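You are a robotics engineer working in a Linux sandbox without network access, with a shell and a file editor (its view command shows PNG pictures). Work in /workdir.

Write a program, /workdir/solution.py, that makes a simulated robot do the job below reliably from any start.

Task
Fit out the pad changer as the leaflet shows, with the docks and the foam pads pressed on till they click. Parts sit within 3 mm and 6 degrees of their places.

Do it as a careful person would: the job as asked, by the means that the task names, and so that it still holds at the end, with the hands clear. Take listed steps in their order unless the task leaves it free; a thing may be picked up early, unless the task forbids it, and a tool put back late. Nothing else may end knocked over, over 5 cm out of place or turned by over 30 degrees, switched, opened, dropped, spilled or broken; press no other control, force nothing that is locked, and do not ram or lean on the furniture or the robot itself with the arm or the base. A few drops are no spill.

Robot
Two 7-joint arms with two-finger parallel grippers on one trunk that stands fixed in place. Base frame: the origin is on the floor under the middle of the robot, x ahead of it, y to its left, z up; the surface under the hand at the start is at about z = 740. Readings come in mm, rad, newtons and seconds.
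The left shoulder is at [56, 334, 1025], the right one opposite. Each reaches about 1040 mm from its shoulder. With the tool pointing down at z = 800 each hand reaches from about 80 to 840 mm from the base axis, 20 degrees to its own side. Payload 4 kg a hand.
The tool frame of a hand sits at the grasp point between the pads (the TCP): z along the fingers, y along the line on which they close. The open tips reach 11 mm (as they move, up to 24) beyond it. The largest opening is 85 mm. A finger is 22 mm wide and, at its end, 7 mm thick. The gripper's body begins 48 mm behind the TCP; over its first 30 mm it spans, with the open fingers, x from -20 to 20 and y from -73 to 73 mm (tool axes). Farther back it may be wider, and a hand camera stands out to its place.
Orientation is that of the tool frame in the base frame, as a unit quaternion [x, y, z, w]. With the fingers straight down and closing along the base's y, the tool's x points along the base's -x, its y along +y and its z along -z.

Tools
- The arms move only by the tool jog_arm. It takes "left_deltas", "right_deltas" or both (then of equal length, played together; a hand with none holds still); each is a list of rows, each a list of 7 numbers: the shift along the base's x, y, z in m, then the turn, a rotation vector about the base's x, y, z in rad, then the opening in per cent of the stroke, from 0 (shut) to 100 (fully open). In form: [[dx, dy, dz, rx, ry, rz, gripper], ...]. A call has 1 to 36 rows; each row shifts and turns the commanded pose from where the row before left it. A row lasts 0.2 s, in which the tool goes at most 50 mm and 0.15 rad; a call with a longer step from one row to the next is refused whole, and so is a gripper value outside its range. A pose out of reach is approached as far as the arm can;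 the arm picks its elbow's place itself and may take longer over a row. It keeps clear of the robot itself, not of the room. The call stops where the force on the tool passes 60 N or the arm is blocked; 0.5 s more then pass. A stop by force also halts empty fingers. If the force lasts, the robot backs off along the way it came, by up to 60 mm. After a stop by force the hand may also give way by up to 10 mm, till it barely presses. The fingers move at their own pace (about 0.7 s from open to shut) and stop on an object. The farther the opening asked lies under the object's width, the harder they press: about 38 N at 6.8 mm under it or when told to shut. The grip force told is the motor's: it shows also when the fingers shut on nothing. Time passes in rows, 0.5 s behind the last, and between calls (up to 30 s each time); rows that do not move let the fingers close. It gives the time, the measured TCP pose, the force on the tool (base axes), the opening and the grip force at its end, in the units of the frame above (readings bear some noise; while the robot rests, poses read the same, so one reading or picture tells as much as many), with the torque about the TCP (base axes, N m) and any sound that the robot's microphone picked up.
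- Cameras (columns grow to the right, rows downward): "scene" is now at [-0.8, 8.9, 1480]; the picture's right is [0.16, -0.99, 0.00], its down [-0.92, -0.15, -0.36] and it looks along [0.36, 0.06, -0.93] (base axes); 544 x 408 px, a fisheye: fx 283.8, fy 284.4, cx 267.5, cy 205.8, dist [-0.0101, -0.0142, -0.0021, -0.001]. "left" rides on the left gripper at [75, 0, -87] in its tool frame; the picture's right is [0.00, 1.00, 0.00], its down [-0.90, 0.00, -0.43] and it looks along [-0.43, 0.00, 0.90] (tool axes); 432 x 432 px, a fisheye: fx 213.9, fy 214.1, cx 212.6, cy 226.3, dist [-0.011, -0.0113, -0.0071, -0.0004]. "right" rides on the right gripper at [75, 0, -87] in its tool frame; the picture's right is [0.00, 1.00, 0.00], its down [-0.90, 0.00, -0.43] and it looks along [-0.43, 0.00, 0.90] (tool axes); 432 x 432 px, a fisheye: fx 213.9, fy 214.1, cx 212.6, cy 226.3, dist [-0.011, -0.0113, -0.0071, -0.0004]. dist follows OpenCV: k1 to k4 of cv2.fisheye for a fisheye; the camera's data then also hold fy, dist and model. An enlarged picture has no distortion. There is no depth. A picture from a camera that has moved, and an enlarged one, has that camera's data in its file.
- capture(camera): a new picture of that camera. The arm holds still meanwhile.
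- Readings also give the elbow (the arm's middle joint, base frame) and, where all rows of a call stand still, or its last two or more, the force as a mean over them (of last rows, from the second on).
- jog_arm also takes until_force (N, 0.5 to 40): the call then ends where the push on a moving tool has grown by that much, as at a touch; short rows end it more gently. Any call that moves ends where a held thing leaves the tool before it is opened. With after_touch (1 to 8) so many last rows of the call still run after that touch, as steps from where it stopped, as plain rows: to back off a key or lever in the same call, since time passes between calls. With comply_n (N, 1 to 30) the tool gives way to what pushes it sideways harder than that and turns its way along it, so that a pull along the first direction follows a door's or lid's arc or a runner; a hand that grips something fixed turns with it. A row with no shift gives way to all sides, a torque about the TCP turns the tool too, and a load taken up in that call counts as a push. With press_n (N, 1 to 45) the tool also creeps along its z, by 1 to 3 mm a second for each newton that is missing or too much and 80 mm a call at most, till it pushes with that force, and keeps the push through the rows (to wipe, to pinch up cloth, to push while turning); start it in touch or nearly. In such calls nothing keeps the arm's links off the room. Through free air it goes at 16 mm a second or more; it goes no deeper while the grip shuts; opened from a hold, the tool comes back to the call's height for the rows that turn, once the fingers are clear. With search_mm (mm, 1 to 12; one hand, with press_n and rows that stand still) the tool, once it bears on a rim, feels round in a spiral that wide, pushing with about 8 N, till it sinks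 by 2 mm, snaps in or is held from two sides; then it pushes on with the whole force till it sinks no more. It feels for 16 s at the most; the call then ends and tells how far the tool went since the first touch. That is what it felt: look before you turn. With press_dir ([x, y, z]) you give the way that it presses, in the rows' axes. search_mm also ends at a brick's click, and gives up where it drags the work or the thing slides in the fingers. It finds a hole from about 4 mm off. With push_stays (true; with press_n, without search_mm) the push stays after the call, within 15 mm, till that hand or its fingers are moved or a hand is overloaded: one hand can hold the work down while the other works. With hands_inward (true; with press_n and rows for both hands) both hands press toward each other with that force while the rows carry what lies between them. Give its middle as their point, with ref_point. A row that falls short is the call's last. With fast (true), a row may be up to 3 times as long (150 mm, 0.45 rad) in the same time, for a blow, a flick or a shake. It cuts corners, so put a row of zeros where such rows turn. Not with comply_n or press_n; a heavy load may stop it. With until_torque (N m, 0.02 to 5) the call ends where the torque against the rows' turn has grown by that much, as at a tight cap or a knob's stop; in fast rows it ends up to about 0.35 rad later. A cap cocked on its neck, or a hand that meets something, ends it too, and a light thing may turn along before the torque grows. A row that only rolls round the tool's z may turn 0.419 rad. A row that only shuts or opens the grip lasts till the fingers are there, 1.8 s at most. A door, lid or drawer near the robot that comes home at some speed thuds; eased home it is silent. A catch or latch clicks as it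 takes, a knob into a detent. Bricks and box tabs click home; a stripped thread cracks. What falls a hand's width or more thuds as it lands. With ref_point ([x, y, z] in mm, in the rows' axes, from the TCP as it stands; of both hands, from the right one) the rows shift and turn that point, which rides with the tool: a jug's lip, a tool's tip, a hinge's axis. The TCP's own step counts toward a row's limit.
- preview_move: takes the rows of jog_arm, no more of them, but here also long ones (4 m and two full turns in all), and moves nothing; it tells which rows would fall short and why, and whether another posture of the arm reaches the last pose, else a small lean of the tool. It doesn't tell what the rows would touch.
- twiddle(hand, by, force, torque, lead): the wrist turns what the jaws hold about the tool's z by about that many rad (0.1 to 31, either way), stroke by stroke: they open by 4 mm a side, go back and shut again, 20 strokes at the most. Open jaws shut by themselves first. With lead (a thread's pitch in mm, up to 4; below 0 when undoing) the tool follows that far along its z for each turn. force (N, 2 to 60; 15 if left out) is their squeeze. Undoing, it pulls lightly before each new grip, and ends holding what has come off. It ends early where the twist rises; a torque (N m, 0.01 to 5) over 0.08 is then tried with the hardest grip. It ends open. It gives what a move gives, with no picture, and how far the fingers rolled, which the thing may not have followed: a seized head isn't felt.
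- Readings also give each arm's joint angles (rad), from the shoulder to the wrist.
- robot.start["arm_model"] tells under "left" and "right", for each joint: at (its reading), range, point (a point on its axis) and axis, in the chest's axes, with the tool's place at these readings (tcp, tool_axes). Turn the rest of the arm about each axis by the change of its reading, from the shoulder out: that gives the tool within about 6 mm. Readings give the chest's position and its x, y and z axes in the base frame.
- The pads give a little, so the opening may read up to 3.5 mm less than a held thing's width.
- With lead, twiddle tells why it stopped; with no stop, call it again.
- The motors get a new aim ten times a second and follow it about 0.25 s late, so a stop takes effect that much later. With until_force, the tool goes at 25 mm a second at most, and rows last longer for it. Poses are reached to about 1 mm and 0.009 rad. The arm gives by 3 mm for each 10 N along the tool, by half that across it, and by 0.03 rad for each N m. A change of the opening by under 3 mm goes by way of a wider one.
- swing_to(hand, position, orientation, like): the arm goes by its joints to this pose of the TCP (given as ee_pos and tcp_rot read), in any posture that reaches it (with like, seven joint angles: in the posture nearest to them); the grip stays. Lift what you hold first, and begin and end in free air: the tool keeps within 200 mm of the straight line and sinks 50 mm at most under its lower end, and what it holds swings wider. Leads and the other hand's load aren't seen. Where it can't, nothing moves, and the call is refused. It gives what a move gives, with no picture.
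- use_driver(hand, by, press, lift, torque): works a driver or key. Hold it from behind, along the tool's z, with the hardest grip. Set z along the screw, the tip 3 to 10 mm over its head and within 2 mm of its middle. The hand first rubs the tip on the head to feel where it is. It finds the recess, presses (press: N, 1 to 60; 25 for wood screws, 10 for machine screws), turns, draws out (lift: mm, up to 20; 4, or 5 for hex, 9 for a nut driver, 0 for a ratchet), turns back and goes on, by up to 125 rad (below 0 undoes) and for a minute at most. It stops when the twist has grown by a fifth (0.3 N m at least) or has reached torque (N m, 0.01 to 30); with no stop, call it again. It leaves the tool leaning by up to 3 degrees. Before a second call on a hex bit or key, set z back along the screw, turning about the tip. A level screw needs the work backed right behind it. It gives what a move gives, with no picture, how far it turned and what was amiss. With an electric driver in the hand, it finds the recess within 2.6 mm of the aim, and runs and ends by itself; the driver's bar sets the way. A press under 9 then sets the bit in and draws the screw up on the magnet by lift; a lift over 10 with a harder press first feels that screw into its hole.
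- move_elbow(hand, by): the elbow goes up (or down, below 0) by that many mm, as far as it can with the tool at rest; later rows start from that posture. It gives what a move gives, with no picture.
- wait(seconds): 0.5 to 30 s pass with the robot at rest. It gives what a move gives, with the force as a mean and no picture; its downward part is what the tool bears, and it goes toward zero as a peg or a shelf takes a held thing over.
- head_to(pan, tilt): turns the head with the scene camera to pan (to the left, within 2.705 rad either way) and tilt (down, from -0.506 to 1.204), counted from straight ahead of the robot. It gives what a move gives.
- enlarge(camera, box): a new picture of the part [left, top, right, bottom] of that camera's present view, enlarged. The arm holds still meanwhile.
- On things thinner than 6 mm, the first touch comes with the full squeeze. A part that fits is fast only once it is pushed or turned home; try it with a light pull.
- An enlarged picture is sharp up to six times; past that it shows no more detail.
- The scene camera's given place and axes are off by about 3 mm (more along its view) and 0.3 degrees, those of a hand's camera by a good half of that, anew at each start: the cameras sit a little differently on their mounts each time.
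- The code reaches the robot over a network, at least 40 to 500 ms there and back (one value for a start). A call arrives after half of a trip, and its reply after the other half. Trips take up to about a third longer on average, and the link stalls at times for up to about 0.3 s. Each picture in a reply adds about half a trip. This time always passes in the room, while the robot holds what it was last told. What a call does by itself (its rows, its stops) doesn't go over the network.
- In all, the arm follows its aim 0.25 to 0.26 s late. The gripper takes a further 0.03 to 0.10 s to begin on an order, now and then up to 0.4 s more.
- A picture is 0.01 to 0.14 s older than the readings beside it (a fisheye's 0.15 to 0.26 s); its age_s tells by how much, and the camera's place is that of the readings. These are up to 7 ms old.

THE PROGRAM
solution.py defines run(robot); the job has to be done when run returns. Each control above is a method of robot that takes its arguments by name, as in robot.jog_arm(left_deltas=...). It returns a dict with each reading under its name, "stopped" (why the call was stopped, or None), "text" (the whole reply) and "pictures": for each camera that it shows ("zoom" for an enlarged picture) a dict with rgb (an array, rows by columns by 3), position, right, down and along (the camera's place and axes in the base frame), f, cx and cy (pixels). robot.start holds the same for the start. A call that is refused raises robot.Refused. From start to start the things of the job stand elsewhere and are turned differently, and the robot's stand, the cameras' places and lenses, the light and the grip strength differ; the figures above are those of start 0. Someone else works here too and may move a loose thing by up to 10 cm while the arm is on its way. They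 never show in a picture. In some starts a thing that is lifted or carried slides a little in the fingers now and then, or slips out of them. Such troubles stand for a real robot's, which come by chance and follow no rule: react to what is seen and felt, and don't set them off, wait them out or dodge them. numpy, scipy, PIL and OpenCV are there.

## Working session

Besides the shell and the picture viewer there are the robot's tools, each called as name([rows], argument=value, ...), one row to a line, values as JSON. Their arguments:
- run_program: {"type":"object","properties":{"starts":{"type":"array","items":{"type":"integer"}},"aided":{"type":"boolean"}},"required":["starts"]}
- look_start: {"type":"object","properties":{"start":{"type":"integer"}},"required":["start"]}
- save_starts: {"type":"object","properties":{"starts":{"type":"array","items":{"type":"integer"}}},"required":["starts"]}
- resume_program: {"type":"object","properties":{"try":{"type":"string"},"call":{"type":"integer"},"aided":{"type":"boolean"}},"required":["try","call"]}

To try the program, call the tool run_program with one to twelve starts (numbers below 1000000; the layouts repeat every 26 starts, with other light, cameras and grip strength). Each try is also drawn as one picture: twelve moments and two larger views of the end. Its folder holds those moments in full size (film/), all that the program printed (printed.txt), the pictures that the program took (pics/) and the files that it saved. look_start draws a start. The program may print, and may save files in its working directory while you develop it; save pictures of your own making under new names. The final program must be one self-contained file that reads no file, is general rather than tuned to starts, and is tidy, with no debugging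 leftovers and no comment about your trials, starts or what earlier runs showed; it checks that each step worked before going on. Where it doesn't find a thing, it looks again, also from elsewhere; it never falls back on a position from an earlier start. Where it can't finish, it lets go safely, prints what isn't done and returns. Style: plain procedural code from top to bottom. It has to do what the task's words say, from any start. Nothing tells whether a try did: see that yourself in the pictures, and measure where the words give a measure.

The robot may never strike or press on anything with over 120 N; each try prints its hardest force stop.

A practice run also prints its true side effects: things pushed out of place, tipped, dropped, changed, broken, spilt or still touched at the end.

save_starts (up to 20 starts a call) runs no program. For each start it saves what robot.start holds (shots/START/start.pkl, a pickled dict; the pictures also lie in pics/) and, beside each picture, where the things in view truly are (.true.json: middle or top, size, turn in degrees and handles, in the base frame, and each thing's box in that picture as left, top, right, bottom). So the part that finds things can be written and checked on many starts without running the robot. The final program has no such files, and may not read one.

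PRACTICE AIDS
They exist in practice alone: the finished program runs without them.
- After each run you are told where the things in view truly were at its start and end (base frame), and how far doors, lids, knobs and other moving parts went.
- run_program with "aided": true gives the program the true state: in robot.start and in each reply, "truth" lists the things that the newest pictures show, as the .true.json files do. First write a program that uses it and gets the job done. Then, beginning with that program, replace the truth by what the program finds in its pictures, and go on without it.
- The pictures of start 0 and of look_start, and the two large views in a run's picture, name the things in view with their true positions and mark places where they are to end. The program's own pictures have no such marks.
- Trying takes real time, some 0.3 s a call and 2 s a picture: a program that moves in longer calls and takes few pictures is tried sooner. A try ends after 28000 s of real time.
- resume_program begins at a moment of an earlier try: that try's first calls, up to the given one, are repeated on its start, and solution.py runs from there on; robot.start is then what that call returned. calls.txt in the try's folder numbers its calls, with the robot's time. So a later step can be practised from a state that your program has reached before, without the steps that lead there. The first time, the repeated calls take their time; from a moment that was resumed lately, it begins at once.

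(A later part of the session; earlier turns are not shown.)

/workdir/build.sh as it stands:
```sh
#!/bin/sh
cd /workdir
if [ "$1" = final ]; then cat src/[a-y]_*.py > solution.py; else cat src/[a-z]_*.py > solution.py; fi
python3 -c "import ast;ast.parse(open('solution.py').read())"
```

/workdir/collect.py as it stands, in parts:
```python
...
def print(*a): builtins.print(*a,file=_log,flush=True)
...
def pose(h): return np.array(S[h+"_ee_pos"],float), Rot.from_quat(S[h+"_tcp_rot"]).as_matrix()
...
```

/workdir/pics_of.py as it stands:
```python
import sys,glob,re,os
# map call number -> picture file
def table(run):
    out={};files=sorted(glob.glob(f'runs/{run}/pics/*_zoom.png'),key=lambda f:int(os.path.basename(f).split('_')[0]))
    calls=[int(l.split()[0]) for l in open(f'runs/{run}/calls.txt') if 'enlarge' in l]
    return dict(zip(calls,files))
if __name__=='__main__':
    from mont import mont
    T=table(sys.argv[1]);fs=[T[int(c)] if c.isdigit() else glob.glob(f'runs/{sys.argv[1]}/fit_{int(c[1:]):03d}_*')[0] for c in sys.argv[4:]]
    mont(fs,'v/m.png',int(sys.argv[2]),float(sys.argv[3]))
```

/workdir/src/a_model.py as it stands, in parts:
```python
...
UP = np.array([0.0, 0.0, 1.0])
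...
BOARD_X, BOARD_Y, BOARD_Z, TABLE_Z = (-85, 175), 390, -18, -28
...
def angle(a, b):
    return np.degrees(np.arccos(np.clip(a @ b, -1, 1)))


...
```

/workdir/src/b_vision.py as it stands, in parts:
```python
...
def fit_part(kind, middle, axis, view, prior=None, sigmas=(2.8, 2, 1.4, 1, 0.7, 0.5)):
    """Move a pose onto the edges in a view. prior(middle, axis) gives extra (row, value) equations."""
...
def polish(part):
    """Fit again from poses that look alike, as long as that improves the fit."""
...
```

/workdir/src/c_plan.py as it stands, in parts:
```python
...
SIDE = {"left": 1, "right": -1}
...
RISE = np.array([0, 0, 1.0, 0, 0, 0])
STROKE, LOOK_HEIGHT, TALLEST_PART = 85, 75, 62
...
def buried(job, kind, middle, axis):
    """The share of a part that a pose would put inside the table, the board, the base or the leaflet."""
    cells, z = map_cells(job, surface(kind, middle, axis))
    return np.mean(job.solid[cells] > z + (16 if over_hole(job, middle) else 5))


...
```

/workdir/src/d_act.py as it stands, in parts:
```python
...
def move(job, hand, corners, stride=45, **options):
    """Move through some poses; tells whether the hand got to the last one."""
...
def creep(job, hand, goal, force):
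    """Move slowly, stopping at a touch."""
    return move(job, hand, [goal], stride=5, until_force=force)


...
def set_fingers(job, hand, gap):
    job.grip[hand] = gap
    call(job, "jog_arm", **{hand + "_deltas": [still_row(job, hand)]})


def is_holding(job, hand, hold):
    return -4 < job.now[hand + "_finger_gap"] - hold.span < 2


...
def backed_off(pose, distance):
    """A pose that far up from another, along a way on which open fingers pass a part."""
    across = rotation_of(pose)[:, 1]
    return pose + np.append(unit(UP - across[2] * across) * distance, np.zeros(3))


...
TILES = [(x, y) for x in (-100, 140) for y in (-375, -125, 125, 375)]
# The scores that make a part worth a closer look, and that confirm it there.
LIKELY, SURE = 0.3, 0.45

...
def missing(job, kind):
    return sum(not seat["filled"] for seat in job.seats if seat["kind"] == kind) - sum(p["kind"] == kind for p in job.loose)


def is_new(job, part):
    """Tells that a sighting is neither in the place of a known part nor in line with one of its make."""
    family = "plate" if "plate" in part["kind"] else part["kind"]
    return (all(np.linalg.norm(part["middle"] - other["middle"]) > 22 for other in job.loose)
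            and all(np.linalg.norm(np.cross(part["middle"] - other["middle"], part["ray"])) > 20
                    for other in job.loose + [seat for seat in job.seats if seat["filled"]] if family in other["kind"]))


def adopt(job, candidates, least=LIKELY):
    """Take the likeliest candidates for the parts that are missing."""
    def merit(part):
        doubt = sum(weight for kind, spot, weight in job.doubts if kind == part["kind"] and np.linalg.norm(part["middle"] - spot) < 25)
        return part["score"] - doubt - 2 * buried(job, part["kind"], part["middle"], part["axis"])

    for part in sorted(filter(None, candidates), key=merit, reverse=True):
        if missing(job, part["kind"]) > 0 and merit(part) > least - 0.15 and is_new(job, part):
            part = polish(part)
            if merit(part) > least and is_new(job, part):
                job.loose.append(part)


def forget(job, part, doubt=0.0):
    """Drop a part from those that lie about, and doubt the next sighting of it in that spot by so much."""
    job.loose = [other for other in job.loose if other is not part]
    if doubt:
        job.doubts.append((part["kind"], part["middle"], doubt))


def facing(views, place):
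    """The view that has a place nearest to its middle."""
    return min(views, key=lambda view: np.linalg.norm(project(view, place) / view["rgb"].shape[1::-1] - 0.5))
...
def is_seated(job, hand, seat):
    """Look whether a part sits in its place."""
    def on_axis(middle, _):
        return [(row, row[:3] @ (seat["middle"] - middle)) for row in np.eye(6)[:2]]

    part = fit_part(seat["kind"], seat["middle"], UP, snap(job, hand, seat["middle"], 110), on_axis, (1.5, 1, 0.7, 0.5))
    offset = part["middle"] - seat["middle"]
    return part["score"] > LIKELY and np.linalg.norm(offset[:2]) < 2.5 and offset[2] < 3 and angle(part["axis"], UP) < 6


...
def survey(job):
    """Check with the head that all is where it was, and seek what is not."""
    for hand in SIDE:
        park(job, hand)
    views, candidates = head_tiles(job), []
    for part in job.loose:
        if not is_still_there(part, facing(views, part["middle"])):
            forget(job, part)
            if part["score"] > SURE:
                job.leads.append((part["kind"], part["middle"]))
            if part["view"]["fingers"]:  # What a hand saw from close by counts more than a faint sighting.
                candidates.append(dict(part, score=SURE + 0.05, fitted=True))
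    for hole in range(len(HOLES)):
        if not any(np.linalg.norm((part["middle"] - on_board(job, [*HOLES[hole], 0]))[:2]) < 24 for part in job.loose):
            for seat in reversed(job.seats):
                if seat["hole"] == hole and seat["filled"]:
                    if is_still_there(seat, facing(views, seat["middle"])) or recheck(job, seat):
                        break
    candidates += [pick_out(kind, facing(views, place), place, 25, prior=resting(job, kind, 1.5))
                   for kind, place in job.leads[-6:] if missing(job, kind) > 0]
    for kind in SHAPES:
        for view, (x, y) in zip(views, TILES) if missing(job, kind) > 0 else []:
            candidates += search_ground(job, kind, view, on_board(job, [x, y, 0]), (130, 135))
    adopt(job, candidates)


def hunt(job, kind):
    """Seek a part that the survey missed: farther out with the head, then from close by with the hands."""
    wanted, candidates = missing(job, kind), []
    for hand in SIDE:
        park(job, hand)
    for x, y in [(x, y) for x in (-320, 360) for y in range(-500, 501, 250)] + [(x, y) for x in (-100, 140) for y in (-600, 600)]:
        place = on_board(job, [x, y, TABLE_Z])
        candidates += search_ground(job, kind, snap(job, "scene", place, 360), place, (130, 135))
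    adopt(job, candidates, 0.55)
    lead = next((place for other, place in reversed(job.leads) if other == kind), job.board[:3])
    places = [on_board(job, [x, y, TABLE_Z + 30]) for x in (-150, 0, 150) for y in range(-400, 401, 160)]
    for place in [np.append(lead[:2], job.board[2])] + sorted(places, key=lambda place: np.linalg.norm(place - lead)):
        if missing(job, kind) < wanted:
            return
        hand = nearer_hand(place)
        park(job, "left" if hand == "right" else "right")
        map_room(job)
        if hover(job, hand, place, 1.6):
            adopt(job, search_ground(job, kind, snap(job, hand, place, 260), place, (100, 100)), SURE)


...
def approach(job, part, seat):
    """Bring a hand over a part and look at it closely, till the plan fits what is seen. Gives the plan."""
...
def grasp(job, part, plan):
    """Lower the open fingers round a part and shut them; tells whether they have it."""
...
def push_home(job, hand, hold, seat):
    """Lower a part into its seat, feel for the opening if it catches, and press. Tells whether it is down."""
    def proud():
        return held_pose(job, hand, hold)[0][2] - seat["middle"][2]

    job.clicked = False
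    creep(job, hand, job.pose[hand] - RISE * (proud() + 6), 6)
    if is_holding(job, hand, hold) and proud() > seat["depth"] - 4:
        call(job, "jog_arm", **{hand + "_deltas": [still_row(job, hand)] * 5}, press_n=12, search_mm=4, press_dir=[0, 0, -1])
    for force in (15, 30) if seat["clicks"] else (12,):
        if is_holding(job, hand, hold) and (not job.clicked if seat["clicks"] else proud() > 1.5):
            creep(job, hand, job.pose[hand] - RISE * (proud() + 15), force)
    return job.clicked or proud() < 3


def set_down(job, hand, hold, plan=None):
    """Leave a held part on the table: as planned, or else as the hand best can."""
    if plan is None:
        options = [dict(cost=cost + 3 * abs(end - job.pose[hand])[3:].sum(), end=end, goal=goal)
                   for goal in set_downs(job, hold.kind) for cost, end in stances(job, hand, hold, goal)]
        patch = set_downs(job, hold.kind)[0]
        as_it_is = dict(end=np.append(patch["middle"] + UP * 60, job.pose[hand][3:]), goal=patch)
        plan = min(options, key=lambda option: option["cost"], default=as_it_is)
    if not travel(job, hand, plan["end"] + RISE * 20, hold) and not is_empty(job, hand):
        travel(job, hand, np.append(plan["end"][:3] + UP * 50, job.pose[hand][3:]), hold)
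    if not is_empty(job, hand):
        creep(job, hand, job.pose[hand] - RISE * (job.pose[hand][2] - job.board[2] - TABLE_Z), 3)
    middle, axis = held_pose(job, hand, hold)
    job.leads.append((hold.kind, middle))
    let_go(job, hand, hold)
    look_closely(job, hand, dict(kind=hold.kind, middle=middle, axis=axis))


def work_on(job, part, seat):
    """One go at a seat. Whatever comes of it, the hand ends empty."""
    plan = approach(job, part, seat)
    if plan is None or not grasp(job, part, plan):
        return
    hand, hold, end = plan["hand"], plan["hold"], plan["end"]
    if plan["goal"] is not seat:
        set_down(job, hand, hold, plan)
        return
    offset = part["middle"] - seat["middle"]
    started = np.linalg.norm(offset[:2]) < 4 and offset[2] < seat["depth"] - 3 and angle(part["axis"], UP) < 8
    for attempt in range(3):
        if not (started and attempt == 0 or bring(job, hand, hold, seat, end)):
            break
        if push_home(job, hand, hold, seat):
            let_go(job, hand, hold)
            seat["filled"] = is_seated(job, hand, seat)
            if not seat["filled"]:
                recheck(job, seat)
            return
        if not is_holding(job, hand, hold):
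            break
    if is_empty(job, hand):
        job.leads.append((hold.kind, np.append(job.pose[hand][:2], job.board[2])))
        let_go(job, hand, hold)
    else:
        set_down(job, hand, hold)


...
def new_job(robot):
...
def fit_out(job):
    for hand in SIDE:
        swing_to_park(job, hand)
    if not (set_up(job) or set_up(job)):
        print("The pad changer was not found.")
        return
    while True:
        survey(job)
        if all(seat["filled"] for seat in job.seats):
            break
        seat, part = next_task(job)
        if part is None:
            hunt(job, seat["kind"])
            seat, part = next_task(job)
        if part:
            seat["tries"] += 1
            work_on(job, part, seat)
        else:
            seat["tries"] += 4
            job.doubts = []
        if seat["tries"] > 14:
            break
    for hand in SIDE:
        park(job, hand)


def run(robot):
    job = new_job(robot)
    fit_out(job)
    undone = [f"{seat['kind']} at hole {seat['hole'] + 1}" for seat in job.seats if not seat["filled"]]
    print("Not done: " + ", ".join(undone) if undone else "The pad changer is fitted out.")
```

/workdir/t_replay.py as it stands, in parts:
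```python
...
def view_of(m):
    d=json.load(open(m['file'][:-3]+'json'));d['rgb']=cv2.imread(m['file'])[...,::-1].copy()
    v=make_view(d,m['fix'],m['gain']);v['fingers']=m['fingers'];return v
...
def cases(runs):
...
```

```bash
cd /workdir; python3 - <<'E'
s=open('src/d_act.py').read()
s=s.replace(", fitted=True","")
old=s[s.index("def adopt("):s.index("def forget(")]
new='''def adopt(job, candidates, least=LIKELY):
    """Take the likeliest candidates for the parts that are missing: the clear ones first, then the best of the rest."""
    def merit(part):
        doubt = sum(weight for kind, spot, weight in job.doubts
                    if kind == part["kind"] and np.linalg.norm(part["middle"] - spot) < 25)
        return part["score"] - doubt - 2 * buried(job, part["kind"], part["middle"], part["axis"])

    def wanted(part, bar):
        return missing(job, part["kind"]) > 0 and merit(part) > bar and is_new(job, part)

    polished = []
    for part in sorted(filter(None, candidates), key=merit, reverse=True):
        if wanted(part, least - 0.15):
            polished.append(polish(part))
            if wanted(polished[-1], CLEAR):
                job.loose.append(polished.pop())
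    for part in sorted(polished, key=merit, reverse=True):
        if wanted(part, least):
            job.loose.append(part)


'''
s=s.replace(old,new)
s=s.replace('''# The scores that make a part worth a closer look, and that confirm it there.
LIKELY, SURE = 0.3, 0.45''','''# The scores that make a part worth a closer look, that confirm it there, and that leave no doubt.
LIKELY, SURE, CLEAR = 0.3, 0.45, 0.55''')
s=s.replace("adopt(job, candidates, 0.55)","adopt(job, candidates, CLEAR)")
s=s.replace('''def work_on(job, part, seat):
    """One go at a seat. Whatever comes of it, the hand ends empty."""
    plan = approach(job, part, seat)
    if plan is None or not grasp(job, part, plan):
        return
''','''def work_on(job, part, seat):
    """One go at a seat. Whatever comes of it, the hand ends empty."""
    plan = approach(job, part, seat)
    seat["tries"] += 1 if plan else 0.5
    if plan is None or not grasp(job, part, plan):
        return
''')
s=s.replace('''            seat["tries"] += 1
            work_on''','''            work_on''')
old=s[s.index("def run(robot):"):]
new='''def make_safe(job):
    """Lower whatever a hand still holds till it rests, and let go of it."""
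    for hand in SIDE:
        if job.grip[hand] == 0:
            with suppress(job.robot.Refused):
                lower(job, hand)
                set_fingers(job, hand, STROKE)
                move(job, hand, [backed_off(job.pose[hand], LOOK_HEIGHT)], stride=25)


def run(robot):
    job = new_job(robot)
    try:
        fit_out(job)
    except robot.Refused as refusal:
        print("The robot refused a call:", refusal)
    finally:
        make_safe(job)
    undone = [f"{seat['kind']} at hole {seat['hole'] + 1}" for seat in job.seats if not seat["filled"]]
    print("Not done: " + ", ".join(undone) if undone else "The pad changer is fitted out.")
'''
s=s.replace(old,new)
s=s.replace('''def set_down(job, hand, hold, plan=None):''','''def lower(job, hand):
    """Go straight down till the hand or its load touches something."""
    creep(job, hand, job.pose[hand] - RISE * (job.pose[hand][2] - job.board[2] - TABLE_Z), 3)


def set_down(job, hand, hold, plan=None):''')
s=s.replace('''        creep(job, hand, job.pose[hand] - RISE * (job.pose[hand][2] - job.board[2] - TABLE_Z), 3)
    middle''','''        lower(job, hand)
    middle''')
open('src/d_act.py','w').write(s)
s=open('src/z_dev.py').read()
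s=s.replace("try %d'","try %.1f'")
open('src/z_dev.py','w').write(s)
E
export OMP_NUM_THREADS=1; (python3 t_replay.py look,hold,seat dock,plate,pad 013_start1 013_start2 > /tmp/a.txt & python3 t_replay.py look,hold,seat dock,plate,pad 013_start9 012_start6 012_start10 > /tmp/b.txt; wait); cat /tmp/a.txt /tmp/b.txt | python3 -c "
import sys,re,collections
S=collections.defaultdict(list)
for l in sys.stdin:
    m=re.search(r'(look|hold|seat) (\w+ \w+) +s(\S+) \[(.*?)\] t(\d+) T(\d+)',l)
    if not m: print(l.strip());continue
    e=[float(x) for x in m[4].split()];S[m[1],m[2]].append(float(m[3]))
    if float(m[3])<.52 or max(map(abs,e))>3 or abs(int(m[5])-int(m[6]))>5: print(l.strip())
for k,v in sorted(S.items()): print(k,len(v),min(v),sorted(v)[len(v)//2],end='; ')
"
```

```text
012_start6  169 hold small plate s0.55 [0.1 3.  3.9] t52 T58 view 109
012_start6  359 look tall dock   s0.33 [-6.9 25.9  7.8] t80 T0 view 95
012_start6 396 look tall dock NONE
012_start6 418 look tall dock NONE
012_start6 440 look tall dock NONE
012_start6 462 look tall dock NONE
012_start6 484 look tall dock NONE
012_start6 506 look tall dock NONE
('hold', 'blue pad') 5 0.61 0.72; ('hold', 'green pad') 5 0.59 0.69; ('hold', 'large plate') 10 0.75 0.83; ('hold', 'purple pad') 6 0.56 0.72; ('hold', 'red pad') 6 0.67 0.78; ('hold', 'short dock') 10 0.64 0.71; ('hold', 'small plate') 12 0.55 0.81; ('hold', 'tall dock') 13 0.62 0.69; ('look', 'blue pad') 5 0.82 0.83; ('look', 'green pad') 5 0.68 0.79; ('look', 'large plate') 13 0.67 0.89; ('look', 'purple pad') 5 0.78 0.82; ('look', 'red pad') 5 0.79 0.82; ('look', 'short dock') 12 0.73 0.78; ('look', 'small plate') 11 0.65 0.91; ('look', 'tall dock') 16 0.33 0.78; ('seat', 'blue pad') 5 0.82 0.84; ('seat', 'green pad') 5 0.78 0.81; ('seat', 'large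 plate') 10 0.89 0.92; ('seat', 'purple pad') 5 0.78 0.83; ('seat', 'red pad') 5 0.83 0.83; ('seat', 'short dock') 10 0.77 0.82; ('seat', 'small plate') 10 0.9 0.92; ('seat', 'tall dock') 11 0.73 0.81; 
```

```bash
cd /workdir; cat > t_x.py <<'E'
from t_replay import *
import collections
R=collections.defaultdict(list)
for what,kind,m,job in cases(['013_start1','013_start2','013_start9']):
    if what!='seat': continue
    v=view_of(m);seat=[s for s in job.seats if np.linalg.norm(s['middle']-m['place'])<.1][0]
    def test(s,dz):
        mid=s['middle']-UP*dz
        p=fit_part(s['kind'],mid,UP,v,lambda middle,_:[(row,row[:3]@(mid-middle)) for row in np.eye(6)[:2]],(1.5,1,.7,.5))
        o=p['middle']-mid
        return p['score']*(np.linalg.norm(o[:2])<2.5 and o[2]<3 and angle(p['axis'],UP)<6),o[2]
    for dz in (0,2,3,4,6,8,12): R[kind.split()[1] if 'dock' not in kind else kind,dz].append(test(seat,dz))
    for s in job.seats:
        if s['hole']==seat['hole'] and s['step']>seat['step']: R['absent',0].append(test(s,0))
for k,v in R.items():
    v=np.array(v);print(k,'scores max %.2f min %.2f pass.3 %d pass.5 %d of %d  dz %.1f..%.1f'%(v[:,0].max(),v[:,0].min(),(v[:,0]>.3).sum(),(v[:,0]>.5).sum(),len(v),v[:,1].min(),v[:,1].max()))
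E
OMP_NUM_THREADS=1 python3 t_x.py
```

```text
('short dock', 0) scores max 0.84 min 0.77 pass.3 6 pass.5 6 of 6  dz -1.9..0.3
('short dock', 2) scores max 0.84 min 0.76 pass.3 6 pass.5 6 of 6  dz 0.0..2.4
('short dock', 3) scores max 0.82 min 0.00 pass.3 3 pass.5 3 of 6  dz 1.2..3.4
('short dock', 4) scores max 0.78 min 0.00 pass.3 1 pass.5 1 of 6  dz 2.6..4.5
('short dock', 6) scores max 0.00 min 0.00 pass.3 0 pass.5 0 of 6  dz 3.9..5.8
('short dock', 8) scores max 0.34 min 0.00 pass.3 1 pass.5 0 of 6  dz -2.2..7.5
('short dock', 12) scores max 0.40 min 0.00 pass.3 5 pass.5 0 of 6  dz -2.5..10.3
('absent', 0) scores max 0.00 min 0.00 pass.3 0 pass.5 0 of 36  dz -5.7..5.0
('tall dock', 0) scores max 0.88 min 0.73 pass.3 6 pass.5 6 of 6  dz -0.7..0.5
('tall dock', 2) scores max 0.88 min 0.48 pass.3 6 pass.5 5 of 6  dz 0.1..2.2
('tall dock', 3) scores max 0.88 min 0.00 pass.3 5 pass.5 4 of 6  dz -0.2..3.2
('tall dock', 4) scores max 0.41 min 0.00 pass.3 1 pass.5 0 of 6  dz -0.0..4.2
('tall dock', 6) scores max 0.38 min 0.00 pass.3 1 pass.5 0 of 6  dz 1.7..6.2
('tall dock', 8) scores max 0.37 min 0.00 pass.3 2 pass.5 0 of 6  dz -1.6..8.1
('tall dock', 12) scores max 0.39 min 0.00 pass.3 1 pass.5 0 of 6  dz -1.5..11.6
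('plate', 0) scores max 0.94 min 0.90 pass.3 12 pass.5 12 of 12  dz 0.1..0.8
('plate', 2) scores max 0.95 min 0.00 pass.3 9 pass.5 9 of 12  dz 2.0..4.2
('plate', 3) scores max 0.42 min 0.00 pass.3 1 pass.5 0 of 12  dz 1.1..4.5
('plate', 4) scores max 0.35 min 0.00 pass.3 1 pass.5 0 of 12  dz 2.1..5.4
('plate', 6) scores max 0.45 min 0.00 pass.3 1 pass.5 0 of 12  dz 2.0..6.3
('plate', 8) scores max 0.00 min 0.00 pass.3 0 pass.5 0 of 12  dz 3.1..7.0
('plate', 12) scores max 0.20 min 0.00 pass.3 0 pass.5 0 of 12  dz 0.2..7.5
('pad', 0) scores max 0.85 min 0.78 pass.3 12 pass.5 12 of 12  dz -1.5..0.9
('pad', 2) scores max 0.85 min 0.56 pass.3 12 pass.5 12 of 12  dz 0.5..2.0
('pad', 3) scores max 0.84 min 0.00 pass.3 9 pass.5 8 of 12  dz 0.5..3.3
('pad', 4) scores max 0.84 min 0.00 pass.3 5 pass.5 2 of 12  dz 0.7..5.5
('pad', 6) scores max 0.43 min 0.00 pass.3 9 pass.5 0 of 12  dz -0.8..4.9
('pad', 8) scores max 0.40 min 0.00 pass.3 6 pass.5 0 of 12  dz -2.7..6.9
('pad', 12) scores max 0.41 min 0.00 pass.3 4 pass.5 0 of 12  dz -2.2..10.9
```

```bash
cd /workdir; python3 - <<'E'
s=open('src/d_act.py').read()
s=s.replace('''return part["score"] > LIKELY and np.linalg.norm(offset[:2]) < 2.5''','''return part["score"] > CLEAR and np.linalg.norm(offset[:2]) < 2.5''')
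s=s.replace('''    return job.clicked or proud() < 3
''','''    return job.clicked or is_holding(job, hand, hold) and proud() < 3
''')
open('src/d_act.py','w').write(s)
E
./build.sh
```

```text
(no output)
```

run_program(starts=[8,0,57,59,37,38], aided=true)

```text
start 8: the program ran to its end; ended at 740 s after 396 calls; force stops 0; side effects: none; picture: runs/015_start8/film.png
truly, at the start (base frame, mm): large backing plate middle [779.0, 426.0, 761.0], turned -107.0 degrees; small backing plate middle [484.0, -280.0, 754.0], turned -160.0 degrees; large backing plate middle [496.0, 318.0, 761.0], turned 119.0 degrees; small backing plate middle [668.0, 276.0, 771.0], turned 24.0 degrees; short dock middle [707.0, 162.0, 765.0], turned 115.0 degrees; blue spot pad middle [552.0, -165.0, 760.0], turned 156.0 degrees; tall dock middle [447.0, 391.0, 754.0], turned -96.0 degrees; purple spot pad middle [582.0, -327.0, 760.0], turned -46.0 degrees; short dock middle [697.0, 483.0, 754.0], turned -178.0 degrees; green spot pad middle [657.0, -164.0, 760.0], turned -141.0 degrees; tall dock middle [735.0, 333.0, 776.0], turned -140.0 degrees; red spot pad middle [775.0, -248.0, 757.0], turned 106.0 degrees; pad changer base middle [590.0, 55.0, 759.0], turned -90.0 degrees; pad changer kit board middle [635.0, 55.0, 756.0], turned -90.0 degrees; pad changer leaflet middle [889.0, 50.0, 873.0], turned -93.0 degrees
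truly, at the end (base frame, mm): large backing plate middle [598.0, 154.0, 787.0], turned -153.0 degrees; small backing plate middle [598.0, -44.0, 809.0], turned -96.0 degrees; large backing plate middle [598.0, 22.0, 787.0], turned 119.0 degrees; small backing plate middle [598.0, 88.0, 809.0], turned 25.0 degrees; short dock middle [598.0, 154.0, 771.0], turned 114.0 degrees; blue spot pad middle [598.0, 154.0, 810.0], turned 126.0 degrees; tall dock middle [598.0, -44.0, 782.0], turned 161.0 degrees; purple spot pad middle [598.0, 88.0, 832.0], turned -45.0 degrees; short dock middle [598.0, 22.0, 771.0], turned -85.0 degrees; green spot pad middle [598.0, 22.0, 810.0], turned -142.0 degrees; tall dock middle [598.0, 88.0, 782.0], turned -155.0 degrees; red spot pad middle [598.0, -44.0, 832.0], turned -178.0 degrees
The pad changer is fitted out.

start 0: the program ran to its end; ended at 561 s after 348 calls; force stops 0; side effects: none; picture: runs/015_start0/film.png
truly, at the start (base frame, mm): large backing plate middle [759.0, 402.0, 771.0], turned -41.0 degrees; small backing plate middle [786.0, 245.0, 754.0], turned -141.0 degrees; large backing plate middle [695.0, 145.0, 771.0], turned -153.0 degrees; small backing plate middle [698.0, 227.0, 771.0], turned -4.0 degrees; short dock middle [482.0, 168.0, 755.0], turned 6.0 degrees; blue spot pad middle [792.0, -334.0, 755.0], turned 65.0 degrees; tall dock middle [802.0, 309.0, 766.0], turned 135.0 degrees; purple spot pad middle [779.0, -194.0, 756.0], turned 98.0 degrees; short dock middle [510.0, 383.0, 765.0], turned 16.0 degrees; green spot pad middle [638.0, -306.0, 760.0], turned -71.0 degrees; tall dock middle [573.0, 331.0, 776.0], turned -3.0 degrees; red spot pad middle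 [629.0, -234.0, 760.0], turned -3.0 degrees; pad changer base middle [590.0, 55.0, 759.0], turned -90.0 degrees; pad changer kit board middle [635.0, 55.0, 756.0], turned -90.0 degrees
truly, at the end (base frame, mm): large backing plate middle [598.0, 155.0, 787.0], turned -102.0 degrees; small backing plate middle [598.0, -43.0, 809.0], turned -77.0 degrees; large backing plate middle [598.0, 22.0, 787.0], turned -154.0 degrees; small backing plate middle [598.0, 88.0, 809.0], turned -4.0 degrees; short dock middle [598.0, 22.0, 771.0], turned 6.0 degrees; blue spot pad middle [598.0, 155.0, 810.0], turned 108.0 degrees; tall dock middle [598.0, -44.0, 782.0], turned 91.0 degrees; purple spot pad middle [598.0, 88.0, 832.0], turned 99.0 degrees; short dock middle [598.0, 154.0, 771.0], turned 16.0 degrees; green spot pad middle [598.0, 22.0, 810.0], turned -72.0 degrees; tall dock middle [598.0, 88.0, 782.0], turned -3.0 degrees; red spot pad middle [598.0, -43.0, 832.0], turned -1.0 degrees
The pad changer is fitted out.

start 57: the program ran to its end; ended at 529 s after 343 calls; force stops 0; side effects: none; picture: runs/015_start57/film.png
truly, at the start (base frame, mm): large backing plate middle [491.0, -2.0, 761.0], turned -39.0 degrees; small backing plate middle [639.0, -318.0, 771.0], turned 118.0 degrees; large backing plate middle [742.0, 211.0, 771.0], turned 32.0 degrees; small backing plate middle [483.0, -128.0, 754.0], turned -79.0 degrees; short dock middle [519.0, 144.0, 765.0], turned -118.0 degrees; blue spot pad middle [770.0, -198.0, 759.0], turned 95.0 degrees; tall dock middle [635.0, 307.0, 776.0], turned 103.0 degrees; purple spot pad middle [568.0, -391.0, 758.0], turned -160.0 degrees; short dock middle [543.0, 425.0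, 755.0], turned -17.0 degrees; green spot pad middle [743.0, -338.0, 760.0], turned -15.0 degrees; tall dock middle [798.0, 314.0, 766.0], turned 5.0 degrees; red spot pad middle [495.0, -330.0, 757.0], turned 92.0 degrees; pad changer base middle [590.0, 5.0, 759.0], turned -90.0 degrees; pad changer kit board middle [635.0, 5.0, 756.0], turned -90.0 degrees
truly, at the end (base frame, mm): large backing plate middle [598.0, -28.0, 787.0], turned -38.0 degrees; small backing plate middle [598.0, -94.0, 809.0], turned 119.0 degrees; large backing plate middle [598.0, 104.0, 787.0], turned 3.0 degrees; small backing plate middle [598.0, 38.0, 809.0], turned 11.0 degrees; short dock middle [598.0, -28.0, 771.0], turned -163.0 degrees; blue spot pad middle [598.0, 104.0, 810.0], turned -174.0 degrees; tall dock middle [598.0, -94.0, 782.0], turned 109.0 degrees; purple spot pad middle [598.0, 38.0, 832.0], turned -98.0 degrees; short dock middle [598.0, 104.0, 771.0], turned -17.0 degrees; green spot pad middle [598.0, -28.0, 810.0], turned 45.0 degrees; tall dock middle [598.0, 38.0, 782.0], turned -41.0 degrees; red spot pad middle [598.0, -94.0, 832.0], turned -161.0 degrees
The pad changer is fitted out.

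start 59: the program ran to its end; ended at 551 s after 327 calls; force stops 0; side effects: none; picture: runs/015_start59/film.png
truly, at the start (base frame, mm): large backing plate middle [728.0, 207.0, 771.0], turned 68.0 degrees; small backing plate middle [706.0, -96.0, 771.0], turned 179.0 degrees; large backing plate middle [491.0, 88.0, 761.0], turned 23.0 degrees; small backing plate middle [703.0, 375.0, 771.0], turned 120.0 degrees; short dock middle [520.0, 518.0, 755.0], turned 163.0 degrees; blue spot pad middle [777.0, -155.0, 757.0], turned 142.0 degrees; tall dock middle [613.0, 389.0, 776.0], turned 69.0 degrees; purple spot pad middle [551.0, -158.0, 760.0], turned -167.0 degrees; short dock middle [626.0, 292.0, 765.0], turned -179.0 degrees; green spot pad middle [707.0, -312.0, 755.0], turned -22.0 degrees; tall dock middle [513.0, 227.0, 776.0], turned -18.0 degrees; red spot pad middle [587.0, -305.0, 750.0], turned 140.0 degrees; pad changer base middle [590.0, 105.0, 759.0], turned -90.0 degrees; pad changer kit board middle [635.0, 105.0, 756.0], turned -90.0 degrees
truly, at the end (base frame, mm): large backing plate middle [598.0, 204.0, 787.0], turned 68.0 degrees; small backing plate middle [598.0, 6.0, 809.0], turned -166.0 degrees; large backing plate middle [598.0, 72.0, 787.0], turned 23.0 degrees; small backing plate middle [598.0, 138.0, 809.0], turned 120.0 degrees; short dock middle [598.0, 204.0, 771.0], turned 163.0 degrees; blue spot pad middle [598.0, 204.0, 810.0], turned -157.0 degrees; tall dock middle [598.0, 138.0, 782.0], turned 69.0 degrees; purple spot pad middle [598.0, 138.0, 832.0], turned -166.0 degrees; short dock middle [598.0, 72.0, 771.0], turned -178.0 degrees; green spot pad middle [598.0, 72.0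, 810.0], turned 22.0 degrees; tall dock middle [598.0, 6.0, 782.0], turned -18.0 degrees; red spot pad middle [598.0, 6.0, 832.0], turned 139.0 degrees
The pad changer is fitted out.

start 37: the program ran to its end; ended at 566 s after 337 calls; force stops 0; side effects: none; picture: runs/015_start37/film.png
truly, at the start (base frame, mm): large backing plate middle [488.0, 206.0, 761.0], turned -37.0 degrees; small backing plate middle [573.0, -246.0, 771.0], turned -14.0 degrees; large backing plate middle [481.0, 80.0, 761.0], turned -137.0 degrees; small backing plate middle [732.0, 25.0, 771.0], turned -23.0 degrees; short dock middle [747.0, 183.0, 765.0], turned -127.0 degrees; blue spot pad middle [759.0, -276.0, 760.0], turned 101.0 degrees; tall dock middle [674.0, 355.0, 776.0], turned 103.0 degrees; purple spot pad middle [614.0, -310.0, 760.0], turned -24.0 degrees; short dock middle [595.0, 264.0, 765.0], turned 66.0 degrees; green spot pad middle [595.0, -400.0, 756.0], turned 72.0 degrees; tall dock middle [673.0, 418.0, 766.0], turned -6.0 degrees; red spot pad middle [724.0, -356.0, 760.0], turned -147.0 degrees; pad changer base middle [590.0, 5.0, 759.0], turned -90.0 degrees; pad changer kit board middle [635.0, 5.0, 756.0], turned -90.0 degrees
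truly, at the end (base frame, mm): large backing plate middle [598.0, 104.0, 787.0], turned -37.0 degrees; small backing plate middle [598.0, -94.0, 809.0], turned -12.0 degrees; large backing plate middle [598.0, -28.0, 787.0], turned -137.0 degrees; small backing plate middle [598.0, 38.0, 809.0], turned -69.0 degrees; short dock middle [598.0, -28.0, 771.0], turned -157.0 degrees; blue spot pad middle [598.0, 104.0, 810.0], turned 130.0 degrees; tall dock middle [598.0, -94.0, 782.0], turned 103.0 degrees; purple spot pad middle [598.0, 38.0, 832.0], turned 50.0 degrees; short dock middle [598.0, 104.0, 771.0], turned 66.0 degrees; green spot pad middle [598.0, -28.0, 810.0], turned 106.0 degrees; tall dock middle [598.0, 38.0, 782.0], turned -7.0 degrees; red spot pad middle [598.0, -94.0, 832.0], turned -146.0 degrees
The pad changer is fitted out.

start 38: the program ran to its end; ended at 606 s after 329 calls; force stops 0; side effects: none; picture: runs/015_start38/film.png
truly, at the start (base frame, mm): large backing plate middle [691.0, -153.0, 771.0], turned 56.0 degrees; small backing plate middle [773.0, 97.0, 761.0], turned -100.0 degrees; large backing plate middle [593.0, 383.0, 771.0], turned 80.0 degrees; small backing plate middle [761.0, -37.0, 771.0], turned 167.0 degrees; short dock middle [699.0, 212.0, 765.0], turned -134.0 degrees; blue spot pad middle [783.0, -196.0, 756.0], turned -78.0 degrees; tall dock middle [759.0, 252.0, 776.0], turned 155.0 degrees; purple spot pad middle [657.0, -299.0, 756.0], turned 123.0 degrees; short dock middle [572.0, 508.0, 755.0], turned 28.0 degrees; green spot pad middle [512.0, -210.0, 760.0], turned -78.0 degrees; tall dock middle [494.0, 303.0, 766.0], turned -176.0 degrees; red spot pad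 middle [516.0, -124.0, 760.0], turned -149.0 degrees; pad changer base middle [590.0, 105.0, 759.0], turned -90.0 degrees; pad changer kit board middle [635.0, 105.0, 756.0], turned -90.0 degrees; pad changer leaflet middle [908.0, 96.0, 873.0], turned -90.0 degrees
truly, at the end (base frame, mm): large backing plate middle [598.0, 72.0, 787.0], turned 56.0 degrees; small backing plate middle [598.0, 139.0, 809.0], turned -147.0 degrees; large backing plate middle [598.0, 204.0, 787.0], turned 80.0 degrees; small backing plate middle [598.0, 6.0, 809.0], turned -147.0 degrees; short dock middle [598.0, 72.0, 771.0], turned -135.0 degrees; blue spot pad middle [598.0, 204.0, 810.0], turned -13.0 degrees; tall dock middle [598.0, 6.0, 782.0], turned 109.0 degrees; purple spot pad middle [598.0, 139.0, 832.0], turned -149.0 degrees; short dock middle [598.0, 204.0, 771.0], turned 28.0 degrees; green spot pad middle [598.0, 72.0, 810.0], turned -78.0 degrees; tall dock middle [598.0, 138.0, 782.0], turned -176.0 degrees; red spot pad middle [598.0, 6.0, 832.0], turned -149.0 degrees
The pad changer is fitted out.
```

```bash
cd /workdir; sed -i 's/try (\\d+)/try ([\\d.]+)/' brief.py; cat > odd.py <<'E'
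"""only the goes that were not plain"""
import subprocess,sys,re
for l in subprocess.run(['python3','brief.py',*sys.argv[1:]],capture_output=True,text=True).stdout.split('\n'):
    l=re.sub(r'#\d+','',l) if 0 else l
    big=any(int(a)>3 or int(b)>5 for a,b in re.findall(r' m(\d+)/(\d+)',l))
    if l.startswith('##') or 'END' in l or big or re.search(r'FAIL|NOT|HUNT|RECHECK|STOP|STAGE|NONE|UNSEEN|srch|none|Trace|Error| \+',l): print(l[:330])
E
python3 odd.py $(cd runs; ls -d 015_*)
```

```text
## 015_start0
39 short dock t1 h0/0.0: L4.0/0 (t0 .74#1) L2.1/0 G (t2 .69#2) m2/1 srch Pc seat(t0 .79#3) OK |1+11
113 tall dock t0 h3/0.0: L3.8/24 (t0 .72#10) L1.9/24 G (t0 .79#11) m1/0 srch Pc seat(t0 .88#12) OK |4+8
183 small plate t64 h1/0.0: L14.8/72 (t64 .78#19) L13.1/84*STAGE G setdown (t61 .79#20) |6+6 +small plate [404.6 -5.3 752.5] t61 s0.79 err [-0.4 -0.3 -1.5
230 small plate t61 h3/0.0: R7.3/36 (t62 .89#24) R5.5/36 G (t4 .82#25) m1/3 srch P seat(t3 .93#26) OK |8+4
348  558.7 END cpu 146
## 015_start37
62 short dock t0 h2/0.0: L5.5/12 (t0 .84#4) L3.5/12 G (t0 .76#5) m2/0 srch Pc seat(t0 .84#6) OK |2+10
114 tall dock t0 h3/0.0: L2.8/12 (t0 .82#10) L0.9/12 G (t0 .66#11) m2/1 srch Pc seat(t0 .83#12) OK |4+8
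187 small plate t2 h1/0.0: L5.7/24 (t1 .91#19) L4.1/24 G (t0 .83#20) m1/0 (t0 .80#21) m0/1 srch P seat(t1 .93#22) OK |7+5
261 green pad t16 h2/0.0: R4.9/-12 (t16 .81#29) R3.4/-12 G (t2 .74#30) m4/2 Pc seat(t2 .84#31) OK |10+2
337  563.5 END cpu 140
## 015_start38
39 short dock t0 h0/0.0: L4.0/0 (t1 .70#1) L2.1/0 G (t1 .61#2) m3/1 srch Pc seat(t0 .78#3) OK |1+11
65 short dock t0 h2/0.0: L5.1/0 (t1 .71#4) L3.0/0 G (t0 .60#5) m2/1 srch Pc seat(t1 .70#6) OK |2+10
112 tall dock t0 h3/0.0: L3.3/12 (t0 .81#10) L1.2/12 G (t1 .65#11) m2/1 srch Pc seat(t0 .82#12) OK |4+8
184 small plate t2 h1/0.0: L5.9/24 (t3 .87#19) L3.9/24 G (t2 .78#20) m0/2 srch P seat(t0 .89#21) OK |7+5
208 small plate t2 h3/0.0: R6.0/24 (t4 .91#22) R4.2/24 G (t0 .80#23) m2/0 srch P seat(t0 .93#24) OK |8+4
329  601.9 END cpu 133
## 015_start57
111 tall dock t0 h3/0.0: L2.8/12 (t0 .87#10) L0.9/12 G STOP@119 BRINGFAIL (t6 .64#11) |3+9 +tall dock [624.5 219.1 775.9] t0 s0.73 err [ 1.5 0.1 -0.1] T
343  528.4 END cpu 161
## 015_start59
327  548.2 END cpu 142
## 015_start8
39 short dock t89 h0/0.0: L17.0/-96*STAGE (t88 .69#1) L15.1/-96*STAGE GRASPFAIL |0+12 +short dock [753.6 538.1 753. ] t91 s0.61 err [ 0.6 0.1 -1. ]
57 short dock t91 h0/1.0: L18.2/108*STAGE (t91 .65#2) L16.3/108*STAGE G setdown (t90 .72#3) |0+12 +short dock [407.9 -8.1 751.3] t90 s0.72 err [ 0.9 -0.1 -2.7]
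78 short dock t0 h0/2.0: L5.9/0 (t1 .73#4) L3.7/0 G (t1 .66#5) m4/2 Pc seat(t0 .68#6) OK |1+11
129 tall dock t90 h1/0.0: L14.2/-96*STAGE (t89 .67#10) L12.4/-96*STAGE G setdown (t87 .61#11) |2+10 +tall dock [405.9 -5.9 752.9] t87 s0.61 err [-0.1 0.1 -1.1] T
396  737.1 END cpu 203
```

```bash
cd /workdir; awk '$1>=40 && $1<=49' runs/015_start8/log.txt | cut -c1-230; echo; awk '$1>=116 && $1<=124' runs/015_start57/log.txt | cut -c1-300; echo; grep -h -B3 -A3 press_n runs/015_start38/log.txt | cut -c1-420 | head -24
```

```text
  40   61.8 choose < (7.7s) left c17.0 slant -96 pick [697.44 487.36 768.56   1.63  -0.01   0.11] end [405.11  -0.65 768.53   1.57   0.     0.1 ] STAGE [405.  -5. 753.] [0. 1. 0.]
  41  104.4     jog l 16  [695.7  487.3  843.1    1.63  -0.01   0.11] F [-1.  0. -1.] gap 40.8 
  42  104.4 pick_out < (1.0s) short dock [697.5 484.6 751.2] t88 s0.69 err [ 0.5  1.6 -2.8] T90 #1
  42  104.4 look_closely < (1.1s) True
  43  104.4 choose < (7.8s) left c15.1 slant -96 pick [697.36 488.57 767.01   1.62  -0.01   0.13] end [405.11  -0.65 768.53   1.57   0.     0.1 ] STAGE [405.  -5. 753.] [0. 1. 0.]
  44  115.5     jog l 4  [698.9  489.1  842.5    1.62  -0.01   0.13] F [1. 0. 1.] gap 40.8 
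  45  120.1     jog l 19 {'until_force': 4} [697.5  489.7  767.     1.61  -0.01   0.12] F [-1.  0. -0.] gap 40.8 
  46  121.4     jog l 1  [697.6  489.8  767.2    1.61  -0.01   0.12] F [-0.  0.  0.] gap 0.0 
  47  122.8     jog l 1  [697.5  489.8  767.1    1.61  -0.01   0.12] F [-0.  0. -0.] gap 39.9 
  48  124.8     jog l 6  [696.9  490.7  842.4    1.61  -0.01   0.12] F [0. 1. 0.] gap 39.9 
  48  124.8 grasp < (0.0s) False
  49  128.8     jog l 16  [ 271.8   339.5  1149.7     1.51    0.      0.  ] F [-1. -1. -0.] gap 39.9 

 116  192.1     jog l 4  [632.7  308.2  869.2    2.09   0.1   -0.18] F [-1. -0.  0.] gap 40.4 
 117  196.5     jog l 19 {'until_force': 4} [632.2  310.7  792.9    2.09   0.11  -0.18] F [-0.  0. -0.] gap 40.4 
 118  197.7     jog l 1  [632.3  310.7  793.2    2.09   0.11  -0.18] F [1. 0. 1.] gap 27.4 
 118  197.7 grasp < (0.0s) True
 119  200.9     jog l 24  [610.3   69.6  866.4    2.09   0.11  -0.19] F [-1. -4. -1.] gap 0.1 stopped in row 14 (left hand): the held thing left the tool; the commanded pose is now the measured one
 119  200.9 bring < (0.0s) False
 120  202.1     jog l 1  [611.4   73.7  865.9    2.1    0.11  -0.18] F [ 0. -0. -1.] gap 40.0 
 121  204.0     jog l 6  [610.7   74.3  941.6    2.1    0.11  -0.18] F [ 0. -0.  0.] gap 40.0 
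 122  207.4     jog l 14  [ 270.9  340.1 1149.     1.5    0.    -0. ] F [-0.  0.  0.] gap 40.0 
 123  208.2     jog l 1  [ 271.   340.  1149.     1.5    0.    -0. ] F [ 0. -0.  0.] gap 40.0 
 124  211.2     swi l 0  [ 270.2  339.8 1149.9    1.5   -0.    -0. ] F [-0.  1.  0.] gap 40.0 

  49  115.6     jog l 4  [598.5  201.8  813.7    1.83  -0.     0.02] F [ 1.  0. -0.] gap 27.7 
  49  115.6 bring < (0.8s) True
  50  117.1     jog l 8 {'until_force': 6} [599.   202.   806.3    1.83  -0.     0.02] F [-0.  0.  1.] gap 27.7 stopped in row 4 (left hand): .. lies on the row's line, as far along as the tool got
  51  123.1     jog l 5 {'press_n': 12} [597.7  204.6  794.3    1.83   0.     0.01] F [ 0. -0.  1.] gap 27.7 stopped in row 5 (left hand): it sank and bears again, or is held from two sides; the commanded pose is now the measured one heard: snap
  51  123.1 push_home < (0.0s) (True, 'off', array([-0.69,  2.93, -2.86]), 'click', True)
  52  124.3     jog l 1  [597.6  204.6  794.3    1.83   0.     0.01] F [0. 0. 0.] gap 40.6 
  53  126.3     jog l 6  [598.4  205.8  868.8    1.83   0.     0.01] F [0. 1. 1.] gap 40.6 
--
  75  161.9     jog l 4  [597.7   70.7  813.1    1.31   0.01   0.02] F [ 0. -0.  0.] gap 28.1 
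  75  161.9 bring < (0.6s) True
  76  163.5     jog l 8 {'until_force': 6} [597.8   70.4  805.9    1.31   0.01   0.02] F [-0. -0.  1.] gap 27.8 stopped in row 4 (left hand): .. lies on the row's line, as far along as the tool got
  77  169.7     jog l 5 {'press_n': 12} [598.2   73.6  793.8    1.3    0.01   0.  ] F [ 0. -0. -0.] gap 27.8 stopped in row 5 (left hand): it sank and bears again, or is held from two sides; the commanded pose is now the measured one heard: snap
  77  169.7 push_home < (0.0s) (True, 'off', array([ 0.9 ,  2.87, -2.15]), 'click', True)
  78  170.8     jog l 1  [598.2   73.6  793.7    1.3    0.01   0.  ] F [ 0. -0. -0.] gap 40.4 
  79  172.8     jog l 6  [597.6   73.7  867.8    1.3    0.01   0.  ] F [ 0.  0. -0.] gap 40.4 
--
 122  247.7     jog l 4  [596.3    7.7  816.     2.09   0.12  -0.2 ] F [ 0.  1. -0.] gap 27.7 
 122  247.7 bring < (0.7s) True
 123  249.3     jog l 8 {'until_force': 6} [596.6    7.5  808.8    2.09   0.12  -0.2 ] F [ 0.  2. -0.] gap 27.7 stopped in row 4 (left hand): .. lies on the row's line, as far along as the tool got
 124  252.5     jog l 5 {'press_n': 12} [596.4    8.9  797.5    2.09   0.12  -0.2 ] F [1. 0. 0.] gap 27.7 stopped in row 5 (left hand): it sank and bears again, or is held from two sides; the commanded pose is now the measured one heard: snap
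 124  252.5 push_home < (0.0s) (True, 'off', array([-0.38,  1.29, -1.36]), 'click', True)
 125  253.7     jog l 1  [596.3    8.8  797.5    2.09   0.12  -0.2 ] F [ 0.  0. -0.] gap 40.4 
 126  255.7     jog l 6  [596.4    8.8  872.8    2.09   0.12  -0.2 ] F [-0. -0. -1.] gap 40.4 
--
```

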